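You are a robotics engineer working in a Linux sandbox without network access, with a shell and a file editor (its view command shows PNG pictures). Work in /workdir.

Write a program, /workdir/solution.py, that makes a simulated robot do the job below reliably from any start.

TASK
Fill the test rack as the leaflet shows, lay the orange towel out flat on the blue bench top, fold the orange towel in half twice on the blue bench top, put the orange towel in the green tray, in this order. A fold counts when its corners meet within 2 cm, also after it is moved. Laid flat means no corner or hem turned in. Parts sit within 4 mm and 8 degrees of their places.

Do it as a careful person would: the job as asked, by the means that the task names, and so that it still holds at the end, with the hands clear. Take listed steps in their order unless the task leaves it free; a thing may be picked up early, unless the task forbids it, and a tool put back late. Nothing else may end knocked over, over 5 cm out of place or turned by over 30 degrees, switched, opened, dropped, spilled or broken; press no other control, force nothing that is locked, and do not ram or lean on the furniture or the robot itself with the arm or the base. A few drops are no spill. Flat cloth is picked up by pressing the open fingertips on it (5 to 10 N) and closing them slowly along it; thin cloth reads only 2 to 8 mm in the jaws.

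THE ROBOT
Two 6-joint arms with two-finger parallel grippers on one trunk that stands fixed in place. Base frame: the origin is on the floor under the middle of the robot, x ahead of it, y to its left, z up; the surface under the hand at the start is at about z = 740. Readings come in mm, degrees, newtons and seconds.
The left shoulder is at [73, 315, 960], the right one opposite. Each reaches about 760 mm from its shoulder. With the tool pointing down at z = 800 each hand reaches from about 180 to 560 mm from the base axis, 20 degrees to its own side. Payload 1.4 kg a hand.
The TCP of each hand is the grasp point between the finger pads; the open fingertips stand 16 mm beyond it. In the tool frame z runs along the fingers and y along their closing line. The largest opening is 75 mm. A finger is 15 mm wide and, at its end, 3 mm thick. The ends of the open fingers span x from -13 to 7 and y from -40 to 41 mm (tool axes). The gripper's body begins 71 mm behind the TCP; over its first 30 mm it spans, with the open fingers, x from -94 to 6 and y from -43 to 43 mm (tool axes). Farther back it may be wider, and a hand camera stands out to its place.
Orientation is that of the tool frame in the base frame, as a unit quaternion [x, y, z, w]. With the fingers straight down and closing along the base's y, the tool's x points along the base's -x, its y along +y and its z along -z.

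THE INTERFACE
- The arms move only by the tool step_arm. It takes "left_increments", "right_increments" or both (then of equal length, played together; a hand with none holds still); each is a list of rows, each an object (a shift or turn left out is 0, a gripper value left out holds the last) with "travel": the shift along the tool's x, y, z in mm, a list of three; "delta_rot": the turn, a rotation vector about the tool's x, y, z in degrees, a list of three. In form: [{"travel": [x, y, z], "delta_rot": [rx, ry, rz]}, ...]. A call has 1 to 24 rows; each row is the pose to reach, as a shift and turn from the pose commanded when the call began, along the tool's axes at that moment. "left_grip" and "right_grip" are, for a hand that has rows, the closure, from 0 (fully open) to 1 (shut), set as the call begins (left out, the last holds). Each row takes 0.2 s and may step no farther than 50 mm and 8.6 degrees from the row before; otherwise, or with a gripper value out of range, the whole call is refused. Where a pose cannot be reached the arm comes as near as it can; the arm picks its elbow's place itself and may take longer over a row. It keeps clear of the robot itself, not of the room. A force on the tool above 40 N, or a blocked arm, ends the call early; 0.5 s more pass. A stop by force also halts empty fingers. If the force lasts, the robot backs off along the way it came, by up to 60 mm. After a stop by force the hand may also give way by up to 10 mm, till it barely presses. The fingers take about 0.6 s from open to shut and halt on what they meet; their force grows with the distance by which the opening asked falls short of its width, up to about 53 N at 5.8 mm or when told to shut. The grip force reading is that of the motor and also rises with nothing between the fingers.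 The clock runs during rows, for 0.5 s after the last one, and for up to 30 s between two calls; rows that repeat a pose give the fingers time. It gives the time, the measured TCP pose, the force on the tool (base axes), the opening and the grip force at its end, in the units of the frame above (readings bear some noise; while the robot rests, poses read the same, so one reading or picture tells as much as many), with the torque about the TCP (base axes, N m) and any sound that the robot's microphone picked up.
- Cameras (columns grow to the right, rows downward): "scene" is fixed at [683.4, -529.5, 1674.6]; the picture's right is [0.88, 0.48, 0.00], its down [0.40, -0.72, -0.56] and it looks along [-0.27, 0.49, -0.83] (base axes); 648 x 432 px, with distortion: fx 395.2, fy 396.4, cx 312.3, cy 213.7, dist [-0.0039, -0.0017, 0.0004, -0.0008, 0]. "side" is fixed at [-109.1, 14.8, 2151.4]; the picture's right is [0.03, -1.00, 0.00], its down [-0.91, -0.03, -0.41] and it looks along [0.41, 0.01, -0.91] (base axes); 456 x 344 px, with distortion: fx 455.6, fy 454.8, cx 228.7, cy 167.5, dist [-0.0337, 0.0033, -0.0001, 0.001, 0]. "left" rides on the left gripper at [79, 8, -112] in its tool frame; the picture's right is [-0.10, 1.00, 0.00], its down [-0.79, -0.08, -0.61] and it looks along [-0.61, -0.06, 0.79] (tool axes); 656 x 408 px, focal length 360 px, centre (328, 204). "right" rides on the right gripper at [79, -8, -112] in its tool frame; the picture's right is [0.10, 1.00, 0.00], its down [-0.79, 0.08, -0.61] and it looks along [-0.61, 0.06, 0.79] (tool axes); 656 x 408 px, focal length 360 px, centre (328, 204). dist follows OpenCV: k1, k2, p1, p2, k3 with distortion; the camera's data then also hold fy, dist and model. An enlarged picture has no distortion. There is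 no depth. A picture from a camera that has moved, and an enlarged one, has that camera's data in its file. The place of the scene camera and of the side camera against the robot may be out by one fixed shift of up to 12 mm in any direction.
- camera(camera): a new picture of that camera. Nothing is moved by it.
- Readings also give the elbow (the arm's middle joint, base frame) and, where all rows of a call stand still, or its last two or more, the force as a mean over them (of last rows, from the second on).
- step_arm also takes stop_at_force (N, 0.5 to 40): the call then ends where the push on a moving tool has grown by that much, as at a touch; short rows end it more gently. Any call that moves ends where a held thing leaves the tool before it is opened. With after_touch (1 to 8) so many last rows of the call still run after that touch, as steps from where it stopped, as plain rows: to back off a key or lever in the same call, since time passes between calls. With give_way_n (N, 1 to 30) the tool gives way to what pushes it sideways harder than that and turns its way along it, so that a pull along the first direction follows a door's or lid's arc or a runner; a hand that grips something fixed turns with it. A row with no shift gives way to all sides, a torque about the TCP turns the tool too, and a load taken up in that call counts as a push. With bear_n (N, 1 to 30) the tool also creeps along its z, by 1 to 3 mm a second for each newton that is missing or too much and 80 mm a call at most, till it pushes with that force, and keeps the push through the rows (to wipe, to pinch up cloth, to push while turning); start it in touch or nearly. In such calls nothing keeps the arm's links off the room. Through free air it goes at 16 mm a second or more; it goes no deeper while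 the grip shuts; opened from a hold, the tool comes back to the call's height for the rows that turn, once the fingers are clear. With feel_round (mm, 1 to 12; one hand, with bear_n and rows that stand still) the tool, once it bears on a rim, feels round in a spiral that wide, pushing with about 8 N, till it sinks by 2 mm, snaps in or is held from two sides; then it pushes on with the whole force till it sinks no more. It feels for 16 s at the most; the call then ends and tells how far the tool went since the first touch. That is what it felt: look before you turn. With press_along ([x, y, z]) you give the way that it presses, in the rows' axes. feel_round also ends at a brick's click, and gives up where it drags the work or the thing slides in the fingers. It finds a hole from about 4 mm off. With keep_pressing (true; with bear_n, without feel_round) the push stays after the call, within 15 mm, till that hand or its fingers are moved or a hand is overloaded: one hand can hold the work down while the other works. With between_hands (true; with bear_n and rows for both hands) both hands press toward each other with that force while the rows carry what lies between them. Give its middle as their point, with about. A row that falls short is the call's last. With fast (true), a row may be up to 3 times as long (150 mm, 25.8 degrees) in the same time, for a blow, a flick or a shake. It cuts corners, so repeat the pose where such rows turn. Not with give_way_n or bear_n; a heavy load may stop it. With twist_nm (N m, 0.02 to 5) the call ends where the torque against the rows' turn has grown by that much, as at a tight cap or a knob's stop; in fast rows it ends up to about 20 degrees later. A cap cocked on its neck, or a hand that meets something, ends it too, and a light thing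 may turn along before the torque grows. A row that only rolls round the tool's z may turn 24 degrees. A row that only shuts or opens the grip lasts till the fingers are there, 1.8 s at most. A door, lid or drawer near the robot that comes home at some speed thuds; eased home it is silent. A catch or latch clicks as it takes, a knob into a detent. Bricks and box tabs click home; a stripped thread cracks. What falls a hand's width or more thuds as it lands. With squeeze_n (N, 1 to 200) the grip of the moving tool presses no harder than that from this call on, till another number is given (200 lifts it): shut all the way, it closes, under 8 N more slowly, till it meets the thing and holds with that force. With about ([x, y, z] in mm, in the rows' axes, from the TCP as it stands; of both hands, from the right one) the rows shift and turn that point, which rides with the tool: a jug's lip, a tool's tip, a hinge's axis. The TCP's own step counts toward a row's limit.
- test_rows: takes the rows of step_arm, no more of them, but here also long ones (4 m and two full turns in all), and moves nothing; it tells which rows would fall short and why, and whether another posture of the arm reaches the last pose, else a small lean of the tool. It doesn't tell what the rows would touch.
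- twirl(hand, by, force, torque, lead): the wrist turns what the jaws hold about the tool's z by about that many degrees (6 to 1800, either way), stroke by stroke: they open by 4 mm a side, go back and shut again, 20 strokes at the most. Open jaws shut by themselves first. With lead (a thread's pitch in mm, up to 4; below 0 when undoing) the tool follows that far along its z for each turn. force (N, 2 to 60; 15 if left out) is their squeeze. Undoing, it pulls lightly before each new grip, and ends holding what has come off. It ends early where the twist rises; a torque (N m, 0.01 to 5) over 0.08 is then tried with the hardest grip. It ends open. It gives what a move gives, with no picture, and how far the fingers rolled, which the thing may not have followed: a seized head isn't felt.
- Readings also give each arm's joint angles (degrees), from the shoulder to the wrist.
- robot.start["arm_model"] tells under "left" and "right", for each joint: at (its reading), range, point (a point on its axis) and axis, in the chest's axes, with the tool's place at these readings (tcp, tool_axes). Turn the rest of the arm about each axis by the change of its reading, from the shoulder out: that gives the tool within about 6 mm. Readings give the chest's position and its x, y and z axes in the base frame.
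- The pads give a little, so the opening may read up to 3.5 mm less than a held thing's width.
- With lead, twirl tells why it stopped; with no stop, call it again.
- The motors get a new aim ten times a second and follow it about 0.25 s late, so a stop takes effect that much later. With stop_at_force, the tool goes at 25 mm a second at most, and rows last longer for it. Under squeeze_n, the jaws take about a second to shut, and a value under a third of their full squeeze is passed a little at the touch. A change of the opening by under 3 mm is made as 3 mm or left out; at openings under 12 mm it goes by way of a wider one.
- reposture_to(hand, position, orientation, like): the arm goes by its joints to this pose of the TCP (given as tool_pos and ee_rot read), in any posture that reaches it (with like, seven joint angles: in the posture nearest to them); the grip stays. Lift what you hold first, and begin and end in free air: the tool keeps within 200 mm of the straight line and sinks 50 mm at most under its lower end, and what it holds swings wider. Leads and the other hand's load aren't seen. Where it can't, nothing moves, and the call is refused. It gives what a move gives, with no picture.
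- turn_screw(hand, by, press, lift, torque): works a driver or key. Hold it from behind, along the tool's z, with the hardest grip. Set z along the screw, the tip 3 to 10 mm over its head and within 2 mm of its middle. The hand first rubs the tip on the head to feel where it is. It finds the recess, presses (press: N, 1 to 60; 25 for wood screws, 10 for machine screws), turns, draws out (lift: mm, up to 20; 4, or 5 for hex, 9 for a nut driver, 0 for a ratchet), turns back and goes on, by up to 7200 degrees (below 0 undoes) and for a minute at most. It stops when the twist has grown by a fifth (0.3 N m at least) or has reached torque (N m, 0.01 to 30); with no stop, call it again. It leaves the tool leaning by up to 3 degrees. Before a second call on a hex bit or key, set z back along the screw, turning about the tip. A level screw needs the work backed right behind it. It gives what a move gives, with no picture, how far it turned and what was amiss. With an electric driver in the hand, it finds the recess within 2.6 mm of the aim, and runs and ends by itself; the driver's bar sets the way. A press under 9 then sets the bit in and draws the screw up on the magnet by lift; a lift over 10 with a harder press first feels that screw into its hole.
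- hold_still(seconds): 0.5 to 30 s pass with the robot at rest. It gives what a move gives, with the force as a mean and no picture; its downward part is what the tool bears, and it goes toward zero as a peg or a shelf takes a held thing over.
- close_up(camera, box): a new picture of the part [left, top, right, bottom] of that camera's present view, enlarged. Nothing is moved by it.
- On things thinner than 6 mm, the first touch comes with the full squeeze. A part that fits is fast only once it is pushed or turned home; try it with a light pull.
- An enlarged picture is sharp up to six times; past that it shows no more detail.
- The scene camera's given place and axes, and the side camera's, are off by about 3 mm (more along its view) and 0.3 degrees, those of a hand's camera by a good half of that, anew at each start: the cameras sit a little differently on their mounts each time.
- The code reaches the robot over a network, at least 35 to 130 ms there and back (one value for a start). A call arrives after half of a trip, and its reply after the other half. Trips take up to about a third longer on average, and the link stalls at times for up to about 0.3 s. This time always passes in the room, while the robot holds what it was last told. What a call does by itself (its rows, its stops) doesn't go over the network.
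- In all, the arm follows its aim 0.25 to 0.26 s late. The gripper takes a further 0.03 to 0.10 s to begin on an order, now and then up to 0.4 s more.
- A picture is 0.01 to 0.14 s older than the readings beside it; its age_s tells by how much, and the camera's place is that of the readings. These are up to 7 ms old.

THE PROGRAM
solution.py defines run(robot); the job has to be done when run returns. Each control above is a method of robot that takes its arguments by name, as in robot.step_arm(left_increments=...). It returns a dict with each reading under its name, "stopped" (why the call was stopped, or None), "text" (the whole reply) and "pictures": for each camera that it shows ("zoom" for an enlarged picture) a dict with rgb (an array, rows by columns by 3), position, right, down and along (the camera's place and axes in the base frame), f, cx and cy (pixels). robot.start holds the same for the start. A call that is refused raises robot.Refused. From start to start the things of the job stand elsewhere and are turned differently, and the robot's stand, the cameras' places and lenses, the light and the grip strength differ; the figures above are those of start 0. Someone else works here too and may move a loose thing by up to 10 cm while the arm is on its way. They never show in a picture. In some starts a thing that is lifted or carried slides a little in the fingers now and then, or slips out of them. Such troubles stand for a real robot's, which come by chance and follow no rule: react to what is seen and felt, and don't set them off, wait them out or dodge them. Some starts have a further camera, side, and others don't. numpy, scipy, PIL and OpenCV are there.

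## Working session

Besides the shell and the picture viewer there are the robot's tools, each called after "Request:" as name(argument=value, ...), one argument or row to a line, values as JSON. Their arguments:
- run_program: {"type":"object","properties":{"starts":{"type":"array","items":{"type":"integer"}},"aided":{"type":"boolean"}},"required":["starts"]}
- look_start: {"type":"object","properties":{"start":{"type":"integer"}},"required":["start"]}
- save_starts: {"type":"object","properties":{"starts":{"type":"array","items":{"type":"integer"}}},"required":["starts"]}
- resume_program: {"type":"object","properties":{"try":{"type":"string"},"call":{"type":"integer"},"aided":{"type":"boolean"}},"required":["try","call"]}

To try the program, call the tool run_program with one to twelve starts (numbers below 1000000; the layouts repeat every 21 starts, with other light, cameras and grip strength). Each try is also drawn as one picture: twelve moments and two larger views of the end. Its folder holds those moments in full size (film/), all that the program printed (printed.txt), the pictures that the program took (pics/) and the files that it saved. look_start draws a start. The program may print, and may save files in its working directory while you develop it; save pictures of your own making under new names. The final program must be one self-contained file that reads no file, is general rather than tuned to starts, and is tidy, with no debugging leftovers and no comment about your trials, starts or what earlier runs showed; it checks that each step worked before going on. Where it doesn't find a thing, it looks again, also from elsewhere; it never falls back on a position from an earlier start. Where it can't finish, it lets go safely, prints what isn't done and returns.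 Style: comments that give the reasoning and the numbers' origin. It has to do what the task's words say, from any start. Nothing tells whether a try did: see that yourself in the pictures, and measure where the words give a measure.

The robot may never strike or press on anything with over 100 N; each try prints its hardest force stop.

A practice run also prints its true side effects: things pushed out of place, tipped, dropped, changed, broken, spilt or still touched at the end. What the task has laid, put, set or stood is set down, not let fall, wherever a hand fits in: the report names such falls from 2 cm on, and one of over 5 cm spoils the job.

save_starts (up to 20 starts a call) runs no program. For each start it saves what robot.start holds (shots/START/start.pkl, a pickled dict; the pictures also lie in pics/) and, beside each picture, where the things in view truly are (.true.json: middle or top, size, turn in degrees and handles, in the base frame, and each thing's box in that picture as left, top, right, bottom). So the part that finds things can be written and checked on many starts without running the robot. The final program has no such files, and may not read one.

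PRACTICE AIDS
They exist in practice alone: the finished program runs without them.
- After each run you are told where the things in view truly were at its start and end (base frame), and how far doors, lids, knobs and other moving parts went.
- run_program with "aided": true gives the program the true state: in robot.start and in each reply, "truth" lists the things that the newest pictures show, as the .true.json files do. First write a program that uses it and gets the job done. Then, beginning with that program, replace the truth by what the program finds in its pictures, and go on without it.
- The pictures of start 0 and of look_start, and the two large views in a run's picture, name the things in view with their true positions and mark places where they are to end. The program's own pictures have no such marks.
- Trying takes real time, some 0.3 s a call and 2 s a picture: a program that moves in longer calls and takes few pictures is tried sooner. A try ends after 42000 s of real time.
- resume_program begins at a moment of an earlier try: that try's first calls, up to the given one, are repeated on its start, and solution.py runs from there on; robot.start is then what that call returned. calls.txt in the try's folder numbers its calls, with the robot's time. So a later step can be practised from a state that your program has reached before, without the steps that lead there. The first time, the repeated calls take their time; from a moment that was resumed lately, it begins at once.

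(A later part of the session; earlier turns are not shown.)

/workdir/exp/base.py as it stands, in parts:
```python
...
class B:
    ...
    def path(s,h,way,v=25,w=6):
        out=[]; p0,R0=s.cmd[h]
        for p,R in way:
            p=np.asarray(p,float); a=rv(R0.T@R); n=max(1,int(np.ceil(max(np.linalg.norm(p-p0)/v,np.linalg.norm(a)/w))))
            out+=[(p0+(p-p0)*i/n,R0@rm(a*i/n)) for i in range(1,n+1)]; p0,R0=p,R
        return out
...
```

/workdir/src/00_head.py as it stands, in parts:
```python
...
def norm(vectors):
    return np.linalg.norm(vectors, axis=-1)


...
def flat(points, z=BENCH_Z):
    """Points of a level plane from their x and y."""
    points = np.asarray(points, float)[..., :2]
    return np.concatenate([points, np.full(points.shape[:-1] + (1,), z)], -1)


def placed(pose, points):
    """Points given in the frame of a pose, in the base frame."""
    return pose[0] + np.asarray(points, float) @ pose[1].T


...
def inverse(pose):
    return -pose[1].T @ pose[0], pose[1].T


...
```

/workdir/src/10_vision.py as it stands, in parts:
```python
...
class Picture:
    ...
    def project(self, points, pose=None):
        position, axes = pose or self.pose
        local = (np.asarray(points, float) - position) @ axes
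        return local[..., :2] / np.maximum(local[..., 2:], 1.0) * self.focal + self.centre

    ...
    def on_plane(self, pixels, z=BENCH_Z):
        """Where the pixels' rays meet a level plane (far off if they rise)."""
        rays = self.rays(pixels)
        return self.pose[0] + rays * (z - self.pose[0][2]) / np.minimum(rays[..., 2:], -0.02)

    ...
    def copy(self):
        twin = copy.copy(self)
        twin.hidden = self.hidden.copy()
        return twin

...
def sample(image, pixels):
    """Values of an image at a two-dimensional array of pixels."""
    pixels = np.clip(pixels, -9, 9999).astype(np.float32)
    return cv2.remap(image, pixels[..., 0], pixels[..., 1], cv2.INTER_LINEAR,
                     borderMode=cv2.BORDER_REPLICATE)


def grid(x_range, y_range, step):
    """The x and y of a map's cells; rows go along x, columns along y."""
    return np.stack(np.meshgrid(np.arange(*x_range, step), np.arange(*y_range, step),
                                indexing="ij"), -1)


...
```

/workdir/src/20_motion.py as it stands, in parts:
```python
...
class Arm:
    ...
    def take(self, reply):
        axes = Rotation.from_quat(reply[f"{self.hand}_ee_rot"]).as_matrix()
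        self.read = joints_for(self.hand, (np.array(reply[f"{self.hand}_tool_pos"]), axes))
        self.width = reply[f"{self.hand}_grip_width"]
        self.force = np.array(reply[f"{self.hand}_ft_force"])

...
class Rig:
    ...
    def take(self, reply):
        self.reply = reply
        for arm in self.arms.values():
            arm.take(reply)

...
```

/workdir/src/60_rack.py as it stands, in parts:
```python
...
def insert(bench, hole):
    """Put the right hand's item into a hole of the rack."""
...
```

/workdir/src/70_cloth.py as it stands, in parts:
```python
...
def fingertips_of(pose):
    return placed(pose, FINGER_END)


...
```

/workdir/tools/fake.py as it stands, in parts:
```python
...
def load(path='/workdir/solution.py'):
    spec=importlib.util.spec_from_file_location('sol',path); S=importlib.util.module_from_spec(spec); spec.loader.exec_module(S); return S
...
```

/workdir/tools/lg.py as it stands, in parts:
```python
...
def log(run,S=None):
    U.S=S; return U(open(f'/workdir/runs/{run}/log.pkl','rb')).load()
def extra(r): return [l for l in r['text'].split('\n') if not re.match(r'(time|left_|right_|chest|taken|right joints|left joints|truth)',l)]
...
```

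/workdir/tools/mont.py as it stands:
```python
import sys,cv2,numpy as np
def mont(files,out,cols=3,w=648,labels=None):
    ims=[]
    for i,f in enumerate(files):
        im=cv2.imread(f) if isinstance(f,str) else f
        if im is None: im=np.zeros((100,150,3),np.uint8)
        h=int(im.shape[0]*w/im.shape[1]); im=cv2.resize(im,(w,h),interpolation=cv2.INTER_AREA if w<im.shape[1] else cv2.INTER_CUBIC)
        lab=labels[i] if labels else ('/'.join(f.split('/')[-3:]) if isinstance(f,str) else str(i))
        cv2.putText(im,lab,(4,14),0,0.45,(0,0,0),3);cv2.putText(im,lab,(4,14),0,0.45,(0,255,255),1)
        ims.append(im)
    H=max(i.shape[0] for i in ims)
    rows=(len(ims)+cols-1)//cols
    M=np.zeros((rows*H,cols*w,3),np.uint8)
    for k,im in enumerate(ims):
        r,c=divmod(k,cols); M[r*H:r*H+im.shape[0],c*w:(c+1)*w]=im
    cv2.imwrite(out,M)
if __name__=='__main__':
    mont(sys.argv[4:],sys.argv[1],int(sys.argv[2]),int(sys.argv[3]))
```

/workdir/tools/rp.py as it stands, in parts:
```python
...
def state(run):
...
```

```bash
cd /workdir && cat tools/lg.py tools/lm.py tools/rp.py; for s in 0 1 3 5 7 9; do echo == $s; cat runs/010_start$s/say.txt | grep -v '^\[.*rack' | cut -c1-200; done; python3 - <<'E'
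import json
t=json.load(open('shots/0/pics/000_scene.true.json')) if __import__('os').path.exists('shots/0/pics/000_scene.true.json') else None
print([x for x in (t if isinstance(t,list) else t.get('things',t)) if 'towel' in str(x)] if t else __import__('os').listdir('shots/0'))
E
```

```text
import sys,pickle,re,numpy as np
sys.path.insert(0,'/workdir/tools')
from fake import load
np.set_printoptions(precision=1,suppress=True,linewidth=200)
class U(pickle.Unpickler):
    def find_class(s,m,n):
        if m in('<run_path>','sol','__main__'): return getattr(U.S,n)
        return super().find_class(m,n)
def log(run,S=None):
    U.S=S; return U(open(f'/workdir/runs/{run}/log.pkl','rb')).load()
def extra(r): return [l for l in r['text'].split('\n') if not re.match(r'(time|left_|right_|chest|taken|right joints|left joints|truth)',l)]
class Done(BaseException): pass
class Replay:
    class Refused(Exception): pass
    def __init__(s,L,stop=10**9):
        s.C=[l for l in L if 'call' in l]; s.start=s.C[0]['reply']; s.k=0; s.stop=stop
    def __getattr__(s,name):
        def f(**k):
            s.k+=1
            if s.k>=len(s.C) or s.k>s.stop: raise Done('end')
            c=s.C[s.k]
            if c['call']!=name: raise Done(f"diverged at {s.k}: {name} vs {c['call']}")
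            if 'refused' in c: raise s.Refused(c['refused'])
            return c['reply']
        return f
def aims(L,S):
    "yields (entry, aim poses after call, rows)"
    from scipy.spatial.transform import Rotation as Ro
    aim={}
    for l in L:
        rows={}
        if l.get('call')=='reposture_to' and 'reply' in l: a=l['args']; aim[a['hand']]=(np.array(a['position']),Ro.from_quat(a['orientation']).as_matrix())
        if l.get('call')=='step_arm' and 'reply' in l:
            for h in ('left','right'):
                if h+'_increments' in l['args'] and h in aim:
                    rows[h]=[aim[h]]+[S.compose(aim[h],(np.array(r['travel']),S.turn(r['delta_rot']))) for r in l['args'][h+'_increments']]; aim[h]=rows[h][-1]
        yield l,dict(aim),rows
def readq(S,r,h):
    from scipy.spatial.transform import Rotation as Ro
    return S.joints_for(h,(np.array(r[h+'_tool_pos']),Ro.from_quat(r[h+'_ee_rot']).as_matrix()))
# lm.py run out cols w regex [first last]: montage of logged pictures, tagged by the note that follows
import sys,re; sys.path.insert(0,'/workdir/tools')
from lg import *
from mont import mont
def pics(L):
    n=-1; out=[]
    for i,l in enumerate(L):
        if 'reply' in l: n+=1
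        if l.get('call') in('camera','close_up') and 'reply' in l:
            nx=L[i+1] if i+1<len(L) else {}
            out.append(dict(n=n,cam=l['args']['camera'],tag=nx.get('note',''),note=nx,data=list(l['reply']['pictures'].values())[0],truth=l['reply'].get('truth')))
    return out
if __name__=='__main__':
    P=[]
    for run in sys.argv[1].split(','):
        lo,hi=(int(sys.argv[6]),int(sys.argv[7])) if len(sys.argv)>6 else (0,10**6)
        P+=[dict(p,run=run[4:]) for p in pics(log(run,load())) if re.search(sys.argv[5],p['tag']+':'+p['cam']) and lo<=p['n']<=hi]
    mont([p['data']['rgb'][:,:,::-1].copy() for p in P],sys.argv[2],int(sys.argv[3]),int(sys.argv[4]),[f"{p['run']} {p['n']} {p['tag']}:{p['cam']}" for p in P])
# rp.py: replay helpers. state(run) -> S, L, rig (calibrated as in the run)
import sys,time; sys.path.insert(0,'/workdir/tools')
from lm import *
import cv2
def state(run):
    S=load(); L=log(run,S); rig=S.Rig(Replay(L))
    errs=[l for l in open(f'/workdir/runs/{run}/say.txt') if '] rack [' in l][0]
    v=[np.array(x.split(),float) for x in re.findall(r'\[([^\]]*)\]',errs)[1:]]
    for a,x in zip(rig.arms.values(),v[1:]): a.set_errors(x)
    P=pics(L); w={'left':75,'right':75}; k=0
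    for l in L:
        if 'reply' in l and 'left_grip_width' in l['reply']: w={h:l['reply'][h+'_grip_width'] for h in w}; last=l['reply']
        if l.get('call') in('camera','close_up') and 'reply' in l: P[k]['w']=w; P[k]['last']=last; k+=1
    def pic(p):
        rig.take(p['last']); return rig.place_picture(S.Picture(p['cam'],p['data']))
    for p in P:
        if p['cam'] not in S.BENCH_TINTS and 'close' not in p['tag'] and p['data']['f']<600: pic(p).colours
    return S,L,rig,P,pic,v[0]
== 0
[67 148s] place [415.   0. 740.] DROP 12 first 2
[83 180s]   press [('left', np.float64(8.4), 19, array([-7.1, -0.6, 10.1]))]
[84 181s]   press [('left', np.float64(1.8), 19, array([ 1.1, -1.5,  2.7]))]
[86 186s] pinch left [566.4 258. ] in 69 yaw -111 lean 10 w 0.0 0.0
[86 186s] Traceback (most recent call last):
  File "solution.py", line 1834, in run
    try: main(Logged(robot))
         ~~~~^^^^^^^^^^^^^^^
  File "solution.py", line 1878, in main
    spread(bench, place, see_towel(bench, ['left']))
    ~~~~~~^^^^^^^^^^^^^^^^^^^^^^^^^^^^^^^^^^^^^^^^^^
  File "solution.py", line 1779, in spread
    pinch(bench, "left", outline, near)
    ~~~~~^^^^^^^^^^^^^^^^^^^^^^^^^^^^^^
  File "solution.py", line 1714, in pinch
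    check_pinch(rig, [hand])
    ~~~~~~~~~~~^^^^^^^^^^^^^
  File "solution.py", line 1720, in check_pinch
    raise Trouble(f"the {hand} hand does not hold the towel")
<run_path>.Trouble: the left hand does not hold the towel

== 1
[64 138s] place [505.   0. 740.] DROP 12 first 1
[71 148s]   press [('left', np.float64(-9.3), 22, array([0.6, 1.2, 6.1]))]
[72 150s]   press [('left', np.float64(-1.6), 22, array([-11.7,   0.2,   8.8]))]
[74 155s] pinch left [601. 311.] in 4 yaw 4 lean 16 w 5.3 5.3
[76 160s] snap hang [[485, -57, 864], [492, -179, 903], [455, -96, 1039], [444, -167, 991]] 0.14 w [4.3, 75.0] wall 586
[79 170s] snap laid [[493, 112, 743], [434, 39, 743], [492, 266, 743], [433, 185, 752]] 0.3 w [4.3, 75.0] wall 736
[86 181s]   press [('right', np.float64(-2.6), 20, array([1.7, 1. , 9.8]))]
[88 190s] pinch right [433.   46.5] in 65 yaw 65 lean 16 w 0.0 0.0
[88 190s] Traceback (most recent call last):
  File "solution.py", line 1834, in run
    try: main(Logged(robot))
         ~~~~^^^^^^^^^^^^^^^
  File "solution.py", line 1878, in main
    spread(bench, place, see_towel(bench, ['left']))
    ~~~~~~^^^^^^^^^^^^^^^^^^^^^^^^^^^^^^^^^^^^^^^^^^
  File "solution.py", line 1784, in spread
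    pinch(bench, "right", outline, near)
    ~~~~~^^^^^^^^^^^^^^^^^^^^^^^^^^^^^^^
  File "solution.py", line 1714, in pinch
    check_pinch(rig, [hand])
    ~~~~~~~~~~~^^^^^^^^^^^^^
  File "solution.py", line 1720, in check_pinch
    raise Trouble(f"the {hand} hand does not hold the towel")
<run_path>.Trouble: the right hand does not hold the towel

== 3
[66 142s] place [405.  30. 740.] DROP 25 first 0
[73 151s]   press [('left', np.float64(-3.6), 11, array([ 1.7, -0.1,  5.5]))]
[74 153s]   press [('left', np.float64(-0.4), 11, array([1.3, 0. , 7.7]))]
[76 158s] pinch left [414.7 372. ] in 4 yaw 4 lean 0 w 4.2 4.2
[78 163s] snap hang [[438, -23, 955], [405, -157, 835], [377, -32, 917], [375, -65, 1076]] 0.15 w [3.9, 75.0] wall 560
[81 172s] snap laid [[404, 200, 743], [379, -9, 746], [376, 168, 744], [340, 286, 743]] 0.43 w [3.8, 75.0] wall 634
[89 187s]   press [('right', np.float64(-1.2), 14, array([-2.3, -2.1,  7.7]))]
[91 196s] Traceback (most recent call last):
  File "solution.py", line 1834, in run
    try: main(Logged(robot))
         ~~~~^^^^^^^^^^^^^^^
  File "solution.py", line 1878, in main
    spread(bench, place, see_towel(bench, ['left']))
    ~~~~~~^^^^^^^^^^^^^^^^^^^^^^^^^^^^^^^^^^^^^^^^^^
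  File "solution.py", line 1784, in spread
    pinch(bench, "right", outline, near)
    ~~~~~^^^^^^^^^^^^^^^^^^^^^^^^^^^^^^^
  File "solution.py", line 1712, in pinch
    carry(bench, {hand: shifted(pose, 15 * UP)}, step=15, free=False)
    ~~~~~^^^^^^^^^^^^^^^^^^^^^^^^^^^^^^^^^^^^^^^^^^^^^^^^^^^^^^^^^^^^
  File "solution.py", line 1656, in carry
    bench.rig.play({hand: eased(path)[1:] for hand, path in paths.items()}, **options)
    ~~~~~~~~~~~~~~^^^^^^^^^^^^^^^^^^^^^^^^^^^^^^^^^^^^^^^^^^^^^^^^^^^^^^^^^^^^^^^^^^^^
  File "solution.py", line 586, in play
    self.send(arms, rows[first:first + 24], options)
    ~~~~~~~~~^^^^^^^^^^^^^^^^^^^^^^^^^^^^^^^^^^^^^^^
  File "solution.py", line 602, in send
    raise Trouble(f"a move ended early: {self.reply['stopped'] or 'out of reach'}")
<run_path>.Trouble: a move ended early: stopped in row 6 (right hand): the held thing left the tool; the commanded pose is now the measured one

== 5
[65 142s] place [415.   0. 740.] DROP 25 first 2
[73 158s]   press [('left', np.float64(-4.1), 14, array([-3. ,  1.9,  7.2]))]
[74 160s]   press [('left', np.float64(-0.9), 14, array([-3.5,  0.6,  8.6]))]
[76 164s] pinch left [461. 117.] in 75 yaw -105 lean 0 w 4.2 4.2
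[79 171s] snap hang [[288, -27, 744], [376, -35, 943], [384, -107, 1190], [401, -162, 803]] 0.11 w [4.0, 75.0] wall 616
[82 181s] snap laid [[269, 9, 745], [409, 195, 743], [399, 306, 778], [414, 30, 744]] 0.34 w [4.0, 75.0] wall 731
[95 208s]   press [('right', np.float64(5.1), 10, array([-0.3, -0.9,  9.8]))]
[96 209s]   press [('right', np.float64(1.6), 10, array([1.7, 0.8, 2.8]))]
[98 214s] pinch right [331.  -55.5] in 113 yaw 113 lean 0 w 4.2 4.2
[100 218s] snap hang [[206, -65, 1014], [239, 182, 825], [277, 230, 1039], [259, -72, 850]] 0.19 w [4.0, 3.4] wall 1176
[102 223s] snap laid [[492, -75, 799], [326, 166, 749], [565, 229, 784], [384, -81, 743]] 0.55 w [4.0, 3.4] wall 1232
[111 240s]   press [('left', np.float64(-4.1), 7, array([-0.9, -0.4,  4.9]))]
[112 242s]   press [('left', np.float64(-0.8), 7, array([-3.5,  0. ,  7.9]))]
[114 246s] Traceback (most recent call last):
  File "solution.py", line 1834, in run
    try: main(Logged(robot))
         ~~~~^^^^^^^^^^^^^^^
  File "solution.py", line 1878, in main
    spread(bench, place, see_towel(bench, ['left']))
    ~~~~~~^^^^^^^^^^^^^^^^^^^^^^^^^^^^^^^^^^^^^^^^^^
  File "solution.py", line 1791, in spread
    pinch(bench, "left", outline, near)
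    ~~~~~^^^^^^^^^^^^^^^^^^^^^^^^^^^^^^
  File "solution.py", line 1712, in pinch
    carry(bench, {hand: shifted(pose, 15 * UP)}, step=15, free=False)
    ~~~~~^^^^^^^^^^^^^^^^^^^^^^^^^^^^^^^^^^^^^^^^^^^^^^^^^^^^^^^^^^^^
  File "solution.py", line 1656, in carry
    bench.rig.play({hand: eased(path)[1:] for hand, path in paths.items()}, **options)
    ~~~~~~~~~~~~~~^^^^^^^^^^^^^^^^^^^^^^^^^^^^^^^^^^^^^^^^^^^^^^^^^^^^^^^^^^^^^^^^^^^^
  File "solution.py", line 586, in play
    self.send(arms, rows[first:first + 24], options)
    ~~~~~~~~~^^^^^^^^^^^^^^^^^^^^^^^^^^^^^^^^^^^^^^^
  File "solution.py", line 602, in send
    raise Trouble(f"a move ended early: {self.reply['stopped'] or 'out of reach'}")
<run_path>.Trouble: a move ended early: stopped in row 4 (left hand): the held thing left the tool; the commanded pose is now the measured one

== 7
[69 151s] place [465.  35. 740.] DROP 12 first 0
[76 161s]   press [('left', np.float64(-2.8), 13, array([0. , 1.1, 7.4]))]
[78 165s] pinch left [467.2 361. ] in 2 yaw 2 lean 0 w 3.8 3.8
[80 170s] snap hang [[508, -27, 936], [463, -157, 845], [440, -35, 928], [437, -54, 1061]] 0.16 w [3.8, 74.9] wall 569
[83 180s] snap laid [[485, 216, 743], [475, 9, 746], [427, 186, 744], [396, 316, 743]] 0.42 w [3.8, 74.9] wall 643
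[95 212s]   press [('right', np.float64(-1.0), 20, array([-0.4, -1.1,  7.8]))]
[97 221s] pinch right [473.   14.5] in 103 yaw -67 lean 10 w 3.8 3.8
[99 226s] snap hang [[347, 180, 775], [317, -58, 1030], [307, 71, 845], [287, 272, 916]] 0.17 w [3.8, 3.5] wall 1358
[101 232s] snap laid [[370, 178, 743], [599, -58, 781], [420, 62, 743], [507, 268, 756]] 0.51 w [3.8, 3.5] wall 1433
[110 245s]   press [('left', np.float64(-2.5), 9, array([-0.9,  1. ,  8.1]))]
[112 253s] pinch left [369. 179.] in -5 yaw -5 lean 0 w 4.5 4.5
[114 258s] snap hang [[623, 180, 1036], [652, -79, 1059], [575, 76, 971], [690, 235, 838]] 0.26 w [4.2, 3.5] wall 1718
[117 266s] snap laid [[319, 186, 757], [353, -84, 762], [311, 81, 743], [552, 221, 743]] 0.5 w [4.2, 3.8] wall 1802
[123 279s] snap end [[326, 190, 769], [352, -161, 744], [311, 81, 743], [552, 221, 743]] 0.54 w [49.7, 50.4] wall 1854
[127 284s] ((454.58465576171875, 16.32305908203125), (284.03955078125, 373.0964660644531), 7.125016689300537) 62656
== 9
[66 134s] place [465.  35. 740.] DROP 25 first 1
[73 144s]   press [('left', np.float64(0.8), 16, array([ 1.7, -0.6,  9.9]))]
[75 148s] pinch left [514.4 276. ] in 36 yaw 36 lean 8 w 6.5 5.3
[77 153s] snap hang [[514, -102, 933], [448, -88, 919], [425, -24, 1012], [456, -57, 1011]] 0.12 w [4.3, 75.0] wall 537
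[80 163s] snap laid [[551, 121, 747], [497, 79, 743], [335, 212, 743], [422, 212, 743]] 0.31 w [4.3, 75.0] wall 632
[92 182s]   press [('right', np.float64(2.2), 25, array([-9.2, -7.2,  8.9]))]
[94 187s] pinch right [503.  85.] in 92 yaw 92 lean 40 w 5.0 5.0
[96 191s] snap hang [[328, -107, 992], [301, -108, 1023], [303, 95, 860], [343, 121, 871]] 0.17 w [4.3, 4.7] wall 1088
[98 196s] snap laid [[615, -108, 754], [582, -107, 770], [454, 99, 743], [474, 124, 743]] 0.29 w [4.3, 4.7] wall 1166
[113 220s]   press [('left', np.float64(-0.9), 15, array([-5.5,  1.7,  9.6]))]
[115 224s] pinch left [457.  97.] in -3 yaw -3 lean 8 w 3.7 3.4
[117 228s] snap hang [[635, -109, 1028], [635, -97, 1026], [623, 162, 1036], [664, -52, 829]] 0.17 w [3.4, 4.7] wall 1511
[120 236s] snap laid [[347, -115, 743], [328, -102, 758], [323, 164, 769], [574, -59, 754]] 0.51 w [3.4, 4.7] wall 1619
[126 248s] snap end [[348, -122, 744], [315, -94, 749], [320, 166, 745], [574, -59, 754]] 0.55 w [49.6, 50.5] wall 1650
[130 253s] ((426.4027099609375, 34.11622619628906), (267.423828125, 288.53076171875), 8.972625732421875) 60540
[{'name': 'orange towel', 'centre': [586.0, 337.0, 762.0], 'corners': [[653.0, 234.0, 743.0], [605.0, 432.0, 753.0], [497.0, 459.0, 757.0], [509.0, 291.0, 753.0]], 'top_z': 816.0, 'own_corners': [[588.0, 374.0, 743.0], [655.0, 268.0, 744.0], [582.0, 230.0, 769.0], [496.0, 429.0, 743.0]], 'lies_open': 0.29, 'box': [390, 134, 447, 204]}]
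```

```bash
cd /workdir && cat > tools/d1.py <<'E'
import sys; sys.path.insert(0,'/workdir/tools')
from lg import *
import glob,json,itertools
S=load()
pairs=[(0,1),(2,3),(1,2),(3,0),(0,2),(1,3)]
def d(c): c=np.array(c); return np.array([np.linalg.norm(c[a]-c[b]) for a,b in pairs])
for run in sorted(glob.glob('runs/*/log.pkl')):
    r=run.split('/')[1]
    if r[:3] not in('010','005','006','004','003'): continue
    try: L=log(r,S)
    except Exception as e: print(r,'x',e); continue
    D=[d(t['own_corners']) for l in L for t in ((l.get('reply') or {}).get('truth') or []) if t['name']=='orange towel']
    if D: print(r,np.max(D,0).round())
D=[]
for s in range(40):
    t=json.load(open(f'shots/{s}/pics/000_scene.true.json'))
    t=[x for x in (t if isinstance(t,list) else t.get('things',t)) if x.get('name')=='orange towel'][0]
    D.append(d(t['own_corners'])); 
    if s<21: print(s,D[-1].round(),t['lies_open'],t['top_z'])
E
python3 tools/d1.py; ls runs/010_start7 runs/010_start7/film | head -40; cat runs/010_start7/printed.txt | tail -20
```

```text
006_start1 [127. 219.  81. 109. 143. 230.]
006_start13 [127. 212.  86. 107. 143. 226.]
006_start17 [129. 205.  84. 106. 138. 227.]
006_start2 [126. 215.  87. 107. 145. 226.]
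006_start24 [129. 217.  82. 111. 144. 231.]
006_start30 [122. 209.  85. 109. 134. 226.]
006_start5 [127. 204.  98. 114. 130. 235.]
006_start8 [126. 206.  83. 105. 138. 223.]
010_start0 [127. 218.  93. 109. 146. 231.]
010_start1 [131. 219. 234. 173. 182. 230.]
010_start10 [135. 226.  59. 103. 145. 231.]
010_start13 [127. 212.  86. 107. 143. 226.]
010_start3 [235. 218. 185. 144. 144. 302.]
010_start5 [313. 396. 258. 192. 464. 257.]
010_start7 [353. 279. 245. 236. 144. 431.]
010_start9 [122. 339. 266. 273. 289. 278.]
0 [125. 218.  86. 107. 146. 226.] 0.29 816.0
1 [127. 219.  81. 109. 143. 230.] 0.28 818.0
2 [126. 215.  87. 107. 145. 226.] 0.28 819.0
3 [129. 217.  82. 111. 144. 231.] 0.28 819.0
4 [125. 221.  80. 108. 147. 227.] 0.29 817.0
5 [127. 204.  98. 114. 130. 235.] 0.31 821.0
6 [125. 218.  84. 108. 147. 225.] 0.28 818.0
7 [126. 219.  72. 107. 144. 225.] 0.3 814.0
8 [126. 206.  83. 105. 138. 223.] 0.28 814.0
9 [122. 209.  85. 109. 134. 226.] 0.28 813.0
10 [135. 226.  59. 103. 145. 231.] 0.29 813.0
11 [151. 209.  22. 100. 134. 221.] 0.29 813.0
12 [128. 210.  83. 105. 141. 226.] 0.27 820.0
13 [127. 212.  86. 107. 143. 226.] 0.27 817.0
14 [124. 211.  85. 108. 140. 226.] 0.27 814.0
15 [122. 235.  94. 112. 169. 223.] 0.3 811.0
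16 [124. 207.  83. 106. 137. 223.] 0.28 812.0
17 [129. 205.  84. 106. 138. 227.] 0.28 820.0
18 [125. 225.  88. 102. 158. 220.] 0.31 811.0
19 [121. 230.  90. 105. 160. 220.] 0.3 814.0
20 [124. 205.  85. 104. 137. 222.] 0.27 818.0
runs/010_start7:
calls.txt
film
film.png
log.pkl
pics
printed.txt
say.txt
solution.py

runs/010_start7/film:
00_0s.png
01_11s.png
02_45s.png
03_66s.png
04_83s.png
05_107s.png
06_127s.png
07_151s.png
08_180s.png
09_206s.png
10_251s.png
11_284s.png
```

```bash
cd /workdir && cat > tools/d2.py <<'E'
import sys; sys.path.insert(0,'/workdir/tools')
from rp import *
ims=[];lab=[]
for run in ['010_start0','010_start1','010_start3','010_start5','010_start7','010_start9']:
    S,L,rig,P,pic,_=state(run)
    for l in L:
        if l.get('note')=='pinch':
            p=[q for q in P if q['n']<=l['n'] and q['cam']==l['hand']][-1]
            q=pic(p); im=q.rgb[:,:,::-1].copy()
            pose=l['pose']; spot=S.fingertips_of(pose)
            c=q.project(spot); 
            k=3; x0,y0=int(c[0])-70,int(c[1])-55
            im=cv2.resize(im[max(y0,0):y0+110,x0:x0+140],None,fx=k,fy=k,interpolation=cv2.INTER_CUBIC)
            for s in(-1,1):
                pts=S.placed(pose,[(x,s*y,16) for x,y in((-13,20),(7,20),(7,23),(-13,23))])
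                cv2.polylines(im,[np.int32((q.project(pts)-[x0,max(y0,0)])*k)],True,(0,0,0),1)
            t=[t for t in p['truth'] if t['name']=='orange towel']
            if t:
                for cc in t[0]['own_corners']: cv2.circle(im,tuple(np.int32((q.project(np.array(cc,float))-[x0,max(y0,0)])*k).tolist()),4,(255,255,255),1)
            ims.append(im); lab.append(f"{run[9:]} {l['n']} {l['hand']}")
mont(ims,'v/p.png',4,420,lab)
E
python3 tools/d2.py
```

```text
(no output)
```

View /workdir/v/p.png

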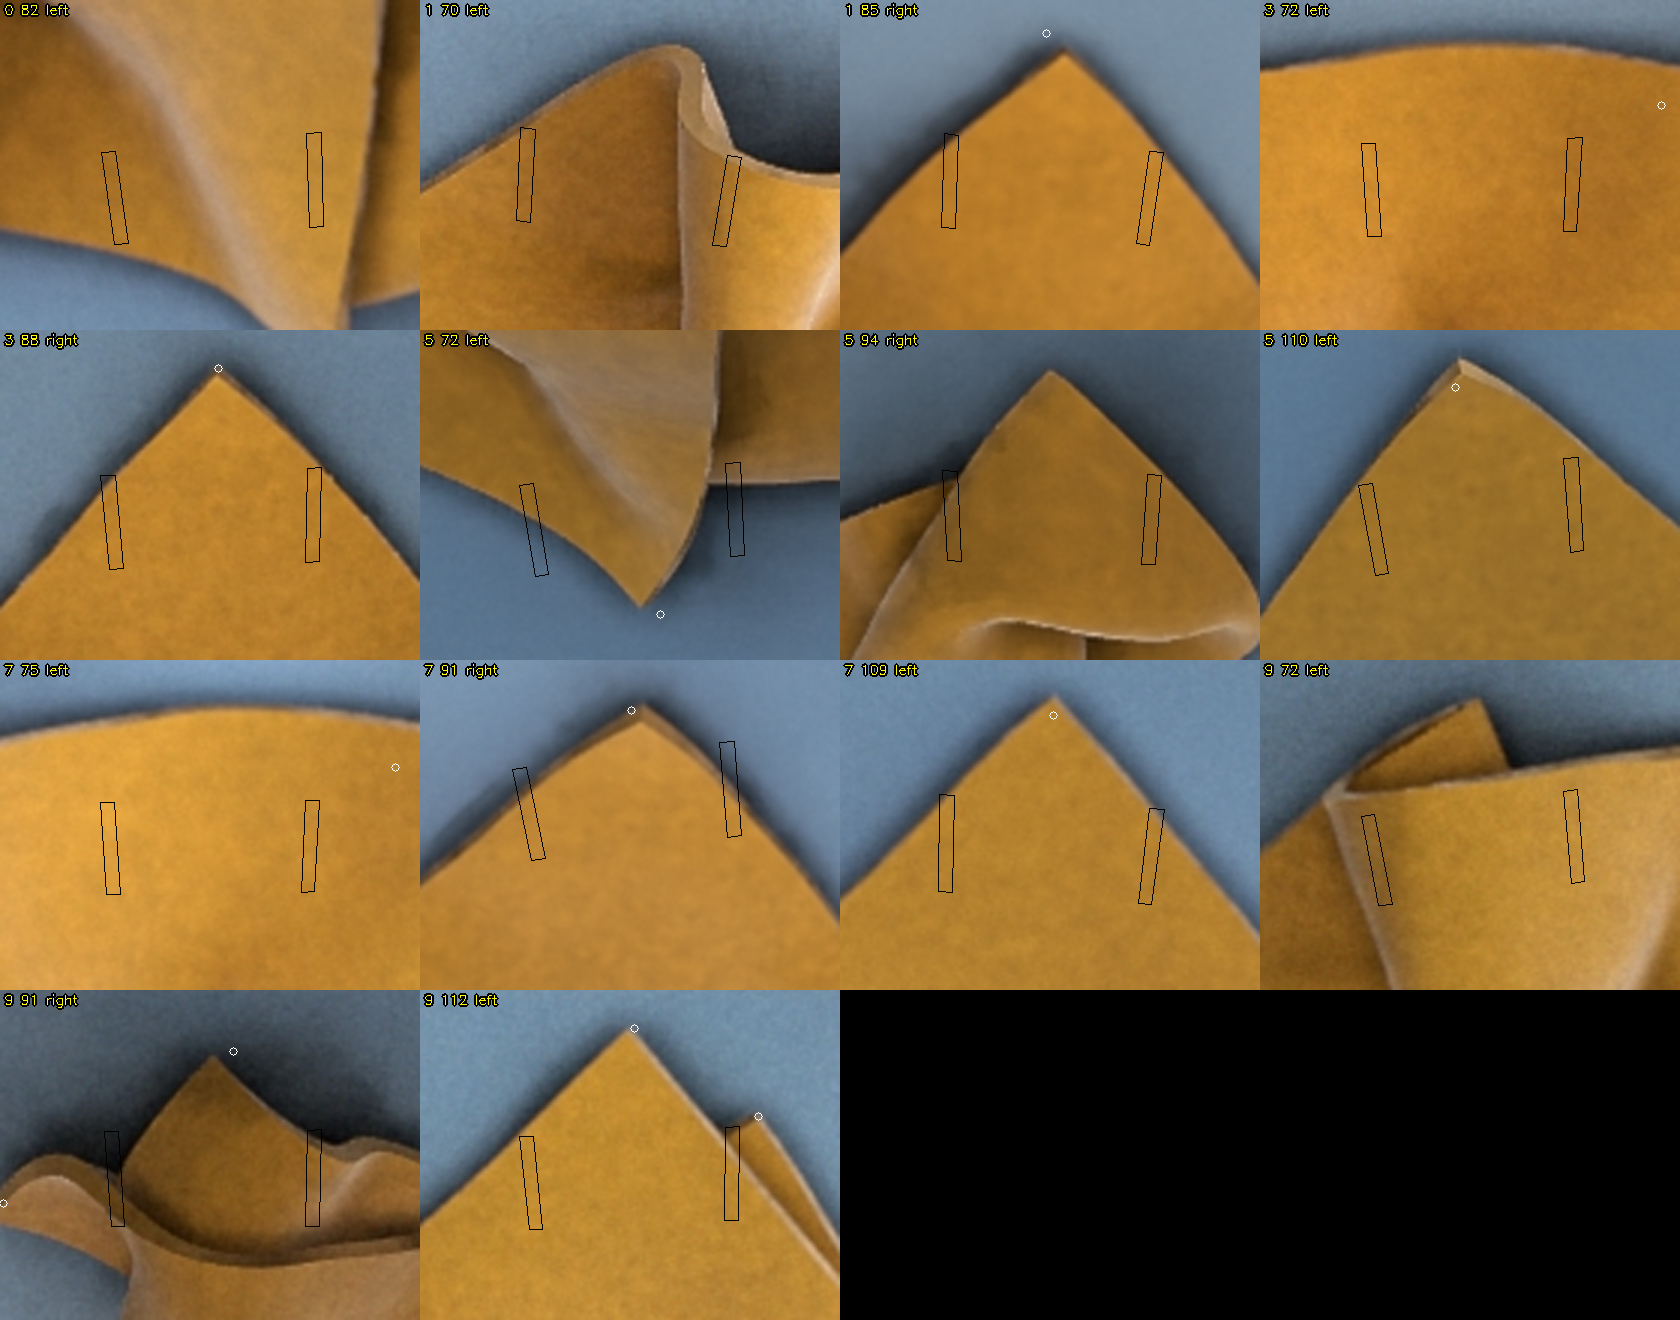

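```bash
cd /workdir && cat > tools/d3.py <<'E'
import sys; sys.path.insert(0,'/workdir/tools')
from rp import *
for run in sys.argv[1].split(','):
    S,L,rig,P,pic,_=state(run)
    for i,l in enumerate(L):
        if l.get('note')=='pinch':
            h=l['hand']; print(run,l['n'],h,'spot',S.fingertips_of(l['pose']))
            k=0
            for m in L[i+1:]:
                if m.get('call')!='step_arm': break
                r=m['reply']; rig.take(r); a=rig.arms[h]
                d=S.placed(S.inverse(l['pose']),S.fingertips_of(a.pose))-S.FINGER_END
                print('   t',r['time'],'rows',len(m['args'][h+'_increments']),'d',d,'z',S.fingertips_of(a.pose)[2].round(1),'w',a.width,'gf',r[h+'_gripper_force'],'F',a.force,extra(r)[:2] if r['stopped'] else '')
                k+=1
                if k>4 or (k>2 and S.fingertips_of(a.pose)[2]>755): break
E
python3 tools/d3.py 010_start1,010_start3,010_start5,010_start7 | cut -c1-170; cat exp/tw.py | head -60
```

```text
010_start1 70 left spot [623.  312.5 745. ]
   t 148.2 rows 14 d [2.7 3.6 8.5] z 736.1 w 40.0 gf 0.0 F [0.6 1.2 6.1] 
   t 149.8 rows 5 d [3.3 3.3 9.9] z 734.5 w 40.0 gf 0.1 F [-11.7   0.2   8.8] 
   t 152.6 rows 6 d [-3.9  4.9 11.4] z 735.2 w 5.3 gf 57.5 F [-13.1   0.9   8.2] 
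   t 154.8 rows 8 d [ -4.4   4.6 -12.7] z 758.4 w 5.3 gf 56.2 F [-2.8  0.4 -3.3] 
010_start1 85 right spot [442.1  66.5 745. ]
   t 181.1 rows 13 d [-0.3  2.1  2.8] z 742.4 w 40.0 gf 0.0 F [1.7 1.  9.8] 
   t 187.7 rows 6 d [-6.6  0.5  4.3] z 742.7 w 0.0 gf 21.9 F [3.4 3.6 9.2] 
   t 189.7 rows 7 d [-0.8  2.9 -7.4] z 752.3 w 0.0 gf 21.9 F [ 2.2  2.3 -4.5] 
010_start3 72 left spot [436.6 373.7 745. ]
   t 151.4 rows 13 d [-0.1  2.8  3.6] z 741.4 w 40.0 gf 0.8 F [ 1.7 -0.1  5.5] 
   t 152.9 rows 5 d [-0.1  2.8  4. ] z 741.0 w 40.0 gf 0.3 F [1.3 0.  7.7] 
   t 155.9 rows 6 d [-0.6  5.2  4.4] z 740.6 w 4.2 gf 45.3 F [ 2.  -0.2  7.1] 
   t 157.7 rows 6 d [  2.6   3.4 -11.2] z 756.2 w 4.2 gf 45.3 F [ 0.5 -0.2 -3.7] 
010_start3 88 right spot [379.4  16.9 745. ]
   t 187.1 rows 13 d [1.  2.  1.1] z 743.9 w 40.0 gf 0.0 F [-2.3 -2.1  7.7] 
   t 193.7 rows 6 d [ 1.9 -1.4  1.2] z 743.8 w 0.0 gf 3.4 F [1.7 1.9 8.4] 
   t 195.8 rows 6 d [ 3.8  1.4 -6.9] z 751.9 w 0.0 gf 3.0 F [-0.7  0.7 -0.1] ['stopped in row 6 (right hand): the held thing left the tool; the commanded pose is now the 
010_start5 72 left spot [466.6 138.3 745. ]
   t 158.0 rows 13 d [-2.3 -1.7  4.1] z 740.9 w 39.9 gf 0.0 F [-3.   1.9  7.2] 
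   t 159.6 rows 5 d [-1.6 -1.6  5. ] z 740.0 w 39.9 gf 0.0 F [-3.5  0.6  8.6] 
   t 162.4 rows 6 d [-1.1  0.6  6.1] z 738.9 w 4.2 gf 51.7 F [-3.7  1.9  9.1] 
   t 164.4 rows 7 d [-0.6 -4.4 -9.6] z 754.6 w 4.2 gf 51.9 F [-0.5  0.1 -3.7] 
   t 169.9 rows 24 d [-260.4  -26.2 -420.6] z 1165.6 w 4.0 gf 50.5 F [-4.6  6.8 -7.3] 
010_start5 94 right spot [322.3 -35.3 745. ]
   t 207.8 rows 12 d [ 0.8  2.5 -5.1] z 750.1 w 39.9 gf 0.2 F [-0.3 -0.9  9.8] 
   t 209.4 rows 5 d [-0.3  1.8 -6.7] z 751.7 w 39.9 gf 0.1 F [1.7 0.8 2.8] 
   t 212.2 rows 6 d [-1.2 -1.8 -7.3] z 752.3 w 4.2 gf 50.4 F [-0.4 -1.4  3.1] 
   t 214.1 rows 6 d [ -0.1   0.  -14.3] z 759.3 w 4.2 gf 49.5 F [-0.1  0.8 -3.9] 
010_start5 110 left spot [347.3 157.8 745. ]
   t 240.0 rows 12 d [ 3.5 -2.   4.1] z 740.9 w 39.9 gf 0.1 F [-0.9 -0.4  4.9] 
   t 241.6 rows 5 d [ 3.5 -1.9  4.9] z 740.1 w 39.9 gf 0.0 F [-3.5  0.   7.9] 
   t 244.6 rows 6 d [ 3.  -1.6  4.8] z 740.2 w 0.0 gf 40.6 F [ 0.  -1.2  9. ] 
   t 246.5 rows 6 d [  2.7  -1.5 -10.6] z 755.6 w 0.0 gf 39.5 F [-1.  -1.4 -0.6] ['stopped in row 4 (left hand): the held thing left the tool; the commanded pose is now t
010_start7 75 left spot [489.2 361.8 745. ]
   t 161.3 rows 13 d [ 1.2 -1.2  2.7] z 742.3 w 40.2 gf 0.2 F [0.  1.1 7.4] 
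   t 163.3 rows 6 d [ 1.  -2.9  2.7] z 742.3 w 3.8 gf 50.3 F [-2.   0.2  7.3] 
   t 165.2 rows 6 d [ -3.5  -2.5 -15.4] z 760.4 w 3.8 gf 49.7 F [ 5.6  0.3 -2.6] 
010_start7 91 right spot [468.1  36.  745. ]
   t 200.1 rows 24 d [ -5.3  -4.8 -72.6] z 815.5 w 39.9 gf 0.1 F [-12.2  -7.3   0.2] 
   t 205.5 rows 24 d [ -1.2  -3.5 -42. ] z 786.1 w 39.9 gf 0.1 F [ 8.9  6.  -0.5] 
   t 210.9 rows 24 d [5.1 3.2 1.6] z 744.3 w 39.9 gf 0.0 F [-2.7 -1.8  6. ] 
   t 212.1 rows 2 d [5.3 3.8 1.8] z 744.1 w 39.9 gf 0.1 F [-0.4 -1.1  7.8] 
   t 218.7 rows 6 d [ 7.9 10.8  1.9] z 744.5 w 3.8 gf 17.2 F [-2.6 -2.5  6.7] 
010_start7 109 left spot [390.9 176.9 745. ]
   t 244.6 rows 12 d [3.5 0.5 2.4] z 742.6 w 39.9 gf 0.1 F [-0.9  1.   8.1] 
   t 251.2 rows 6 d [ 1.8 -1.2  2.6] z 742.4 w 4.5 gf 15.7 F [-1.7  1.   8.3] 
   t 253.0 rows 6 d [  1.6  -1.1 -13.6] z 758.6 w 4.5 gf 15.3 F [-0.1 -0.4 -4.1] 
LO=np.array([-140,-80,20,-85,-80,-114.]); HI=np.array([140,112,170,85,80,114.])
def okq(q): return q is not None and (q>LO).all() and (q<HI).all()
def lean(h,p,yaw,t0=0):
    d=np.asarray(p[:2])-[60,300*SIDE[h]]; a=np.degrees(np.arctan2(d[1],d[0]))
    for t in np.arange(t0,100,1.):
        R=rz(a)@ry(-t)@rz(yaw-a)@DOWN
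        if okq(ik(h,p,R)): return R
    print('UNREACH',h,p,yaw); return R
def rad(h,p): return np.degrees(np.arctan2(p[1]-300*SIDE[h],p[0]-60))
class T(B):
    def __init__(s,robot):
        B.__init__(s,robot); s.yaw={h:0. for h in SIDE}
    def mv(s,v=30,hold=0,kw={},**goals):
        paths={}
        n=1
        for h,(p,yaw) in goals.items():
            p=np.asarray(p,float); n=max(n,np.linalg.norm(p-s.cmd[h][0])/v,np.linalg.norm(rv(lean(h,p,yaw)@s.cmd[h][1].T))/5)
        n=int(np.ceil(n))
        for h,(p,yaw) in goals.items():
            p=np.asarray(p,float); p0=s.cmd[h][0]; y0=s.yaw[h]
            way=[(p0+(p-p0)*i/n,lean(h,p0+(p-p0)*i/n,y0+(yaw-y0)*i/n)) for i in range(1,n+1)]
            P=s.path(h,way,48,8.3); paths[h]=P+[P[-1]]*hold; s.yaw[h]=yaw
        return s.play(paths,**kw)
    def grip(s,h,g,n=2,**kw): return s.play({h:[s.cmd[h]]*n},**{h+'_grip':g},**kw)
    def towel(s):
        for l in s.log[::-1]:
            for t in l['truth'] or []:
                if t['name']=='orange towel': return t
        return thing(s,'orange towel')[0]
    def look(s,tag,c=None,size=330):
        c=np.array(s.towel()['centre'] if c is None else c)
        for cam in ('scene','side'):
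            sc=s.cams[cam]; u=proj(sc,c); w=size*sc['f']/np.linalg.norm(c-sc['position']); H,W=sc['rgb'].shape[:2]
            s.pic(cam,[max(0,u[0]-w*1.2),max(0,u[1]-w*.85),min(W,u[0]+w*1.2),min(H,u[1]+w*.85)],tag=tag)
        t=s.towel(); print(tag,s.last['time'],np.int32(t['own_corners']).tolist(),t['lies_open'],'wall',int(time.time()-s.t0))
def clear(b):
    bench=np.array(thing(b,'blue bench top')[0]['top'])
    items={tuple(t['centre']):t for t in b.r.start['truth'] if t['name'].startswith('sample') or 'bottle' in t['name']}
    h='left'; k=0
    for c,t in sorted(items.items(),key=lambda a:-a[0][1]):
        c=np.array(c); yaw=rad(h,c)
        if 'vial' in t['name']: yaw=yaw+(t['yaw']-yaw+45)%90-45
        b.mv(left=([c[0],c[1],860],yaw),v=45,kw=dict(left_grip=0.25)); b.mv(left=([c[0],c[1],778],yaw),hold=1); b.grip(h,1,3)
        b.mv(left=([c[0],c[1],880],yaw),v=45)
        d=[bench[0]-420,bench[1]+560]
        b.mv(left=([max(d[0],150),d[1]+130,880],rad(h,d)),v=45); b.grip(h,0.25,1)
```

```bash
cd /workdir && cat > tools/d4.py <<'E'
import sys; sys.path.insert(0,'/workdir/tools')
from rp import *
ims=[];lab=[]
for run in ['010_start0','010_start1','010_start3','010_start5','010_start7','010_start9']:
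    S,L,rig,P,pic,_=state(run)
    p=[q for q in P if q['tag']=='outline' and q['cam']=='left'][0]
    q=pic(p); t=[t for t in p['truth'] if t['name']=='orange towel'][0]
    c=np.array(t['centre']); G=S.grid((c[0]-170,c[0]+170),(c[1]-170,c[1]+170),0.7)[::-1,::-1]
    im=S.sample(q.rgb,q.project(S.flat(G,743)))[:,:,::-1].copy()
    for i,cc in enumerate(t['own_corners']):
        w=q.on_plane(q.project(np.array(cc,float)),743); u=(int((c[1]+170-w[1])/0.7),int((c[0]+170-w[0])/0.7))
        cv2.circle(im,u,5,(255,255,255),1); cv2.putText(im,f'{i} {cc[2]:.0f}',(u[0]+6,u[1]),0,0.5,(0,0,0),1)
    ims.append(im); lab.append(f"{run[9:]} {c}")
mont(ims,'v/p.png',3,480,lab)
E
python3 tools/d4.py; python3 - <<'E'
import json,numpy as np
for s in range(21):
    t=json.load(open(f'/workdir/shots/{s}/pics/000_scene.true.json')); t=t if isinstance(t,list) else t.get('things',t)
    w=[x for x in t if x.get('name')=='orange towel'][0]; b=[x for x in t if 'bench' in x.get('name','')][0]; lf=[x for x in t if 'leaflet' in x.get('name','')]
    c=np.array(w['own_corners']); print(s,b['top'][:2],w['centre'][:2],np.int32(c).tolist(),round(np.degrees(np.arctan2(*(c[3]-c[1])[1::-1]))), lf[0].get('centre') if lf else None)
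E
```

```text
0 [615.0, -10.0] [586.0, 337.0] [[588, 374, 743], [655, 268, 744], [582, 230, 769], [496, 429, 743]] 135 None
1 [715.0, -10.0] [693.0, 331.0] [[704, 366, 743], [755, 250, 744], [684, 229, 778], [619, 435, 744]] 126 None
2 [565.0, 140.0] [499.0, 417.0] [[495, 453, 743], [576, 357, 743], [509, 313, 776], [395, 492, 743]] 143 None
3 [565.0, 40.0] [521.0, 330.0] [[524, 367, 743], [600, 263, 743], [531, 225, 767], [423, 412, 743]] 140 None
4 [665.0, 40.0] [604.0, 316.0] [[612, 355, 743], [672, 245, 744], [606, 212, 775], [521, 414, 743]] 132 None
5 [615.0, -10.0] [486.0, 238.0] [[498, 267, 743], [546, 149, 743], [466, 154, 799], [413, 343, 743]] 124 None
6 [665.0, -10.0] [581.0, 256.0] [[581, 293, 743], [652, 190, 744], [586, 150, 776], [484, 340, 743]] 138 None
7 [665.0, 40.0] [573.0, 321.0] [[575, 358, 743], [651, 258, 743], [594, 215, 750], [477, 400, 743]] 141 None
8 [665.0, 40.0] [647.0, 346.0] [[647, 380, 743], [723, 279, 743], [654, 245, 773], [550, 420, 743]] 141 None
9 [665.0, 40.0] [598.0, 319.0] [[591, 348, 742], [681, 266, 744], [616, 220, 774], [487, 381, 743]] 149 None
10 [565.0, 40.0] [511.0, 342.0] [[515, 373, 743], [585, 258, 743], [536, 230, 759], [428, 428, 743]] 133 None
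11 [615.0, -10.0] [582.0, 343.0] [[586, 371, 743], [564, 222, 743], [576, 238, 752], [510, 436, 743]] 104 None
12 [665.0, 40.0] [604.0, 329.0] [[602, 363, 743], [685, 265, 743], [619, 227, 776], [503, 399, 743]] 144 None
13 [515.0, 190.0] [446.0, 458.0] [[443, 495, 743], [523, 397, 744], [455, 357, 777], [343, 534, 743]] 143 None
14 [615.0, 90.0] [586.0, 375.0] [[586, 407, 743], [651, 301, 744], [578, 271, 775], [493, 462, 743]] 134 None
15 [565.0, 40.0] [501.0, 398.0] [[521, 438, 743], [544, 318, 744], [457, 282, 743], [441, 516, 743]] 117 None
16 [565.0, 40.0] [517.0, 315.0] [[515, 346, 742], [581, 241, 744], [508, 212, 772], [423, 398, 743]] 135 None
17 [615.0, -10.0] [568.0, 289.0] [[568, 323, 743], [645, 220, 743], [572, 188, 771], [470, 364, 743]] 141 None
18 [615.0, 90.0] [567.0, 361.0] [[576, 396, 743], [616, 278, 743], [535, 243, 747], [502, 466, 743]] 121 None
19 [665.0, 40.0] [639.0, 321.0] [[654, 358, 743], [688, 242, 744], [605, 206, 745], [582, 435, 743]] 119 None
20 [565.0, 40.0] [489.0, 398.0] [[485, 433, 743], [576, 349, 744], [510, 301, 769], [385, 462, 743]] 149 None
```

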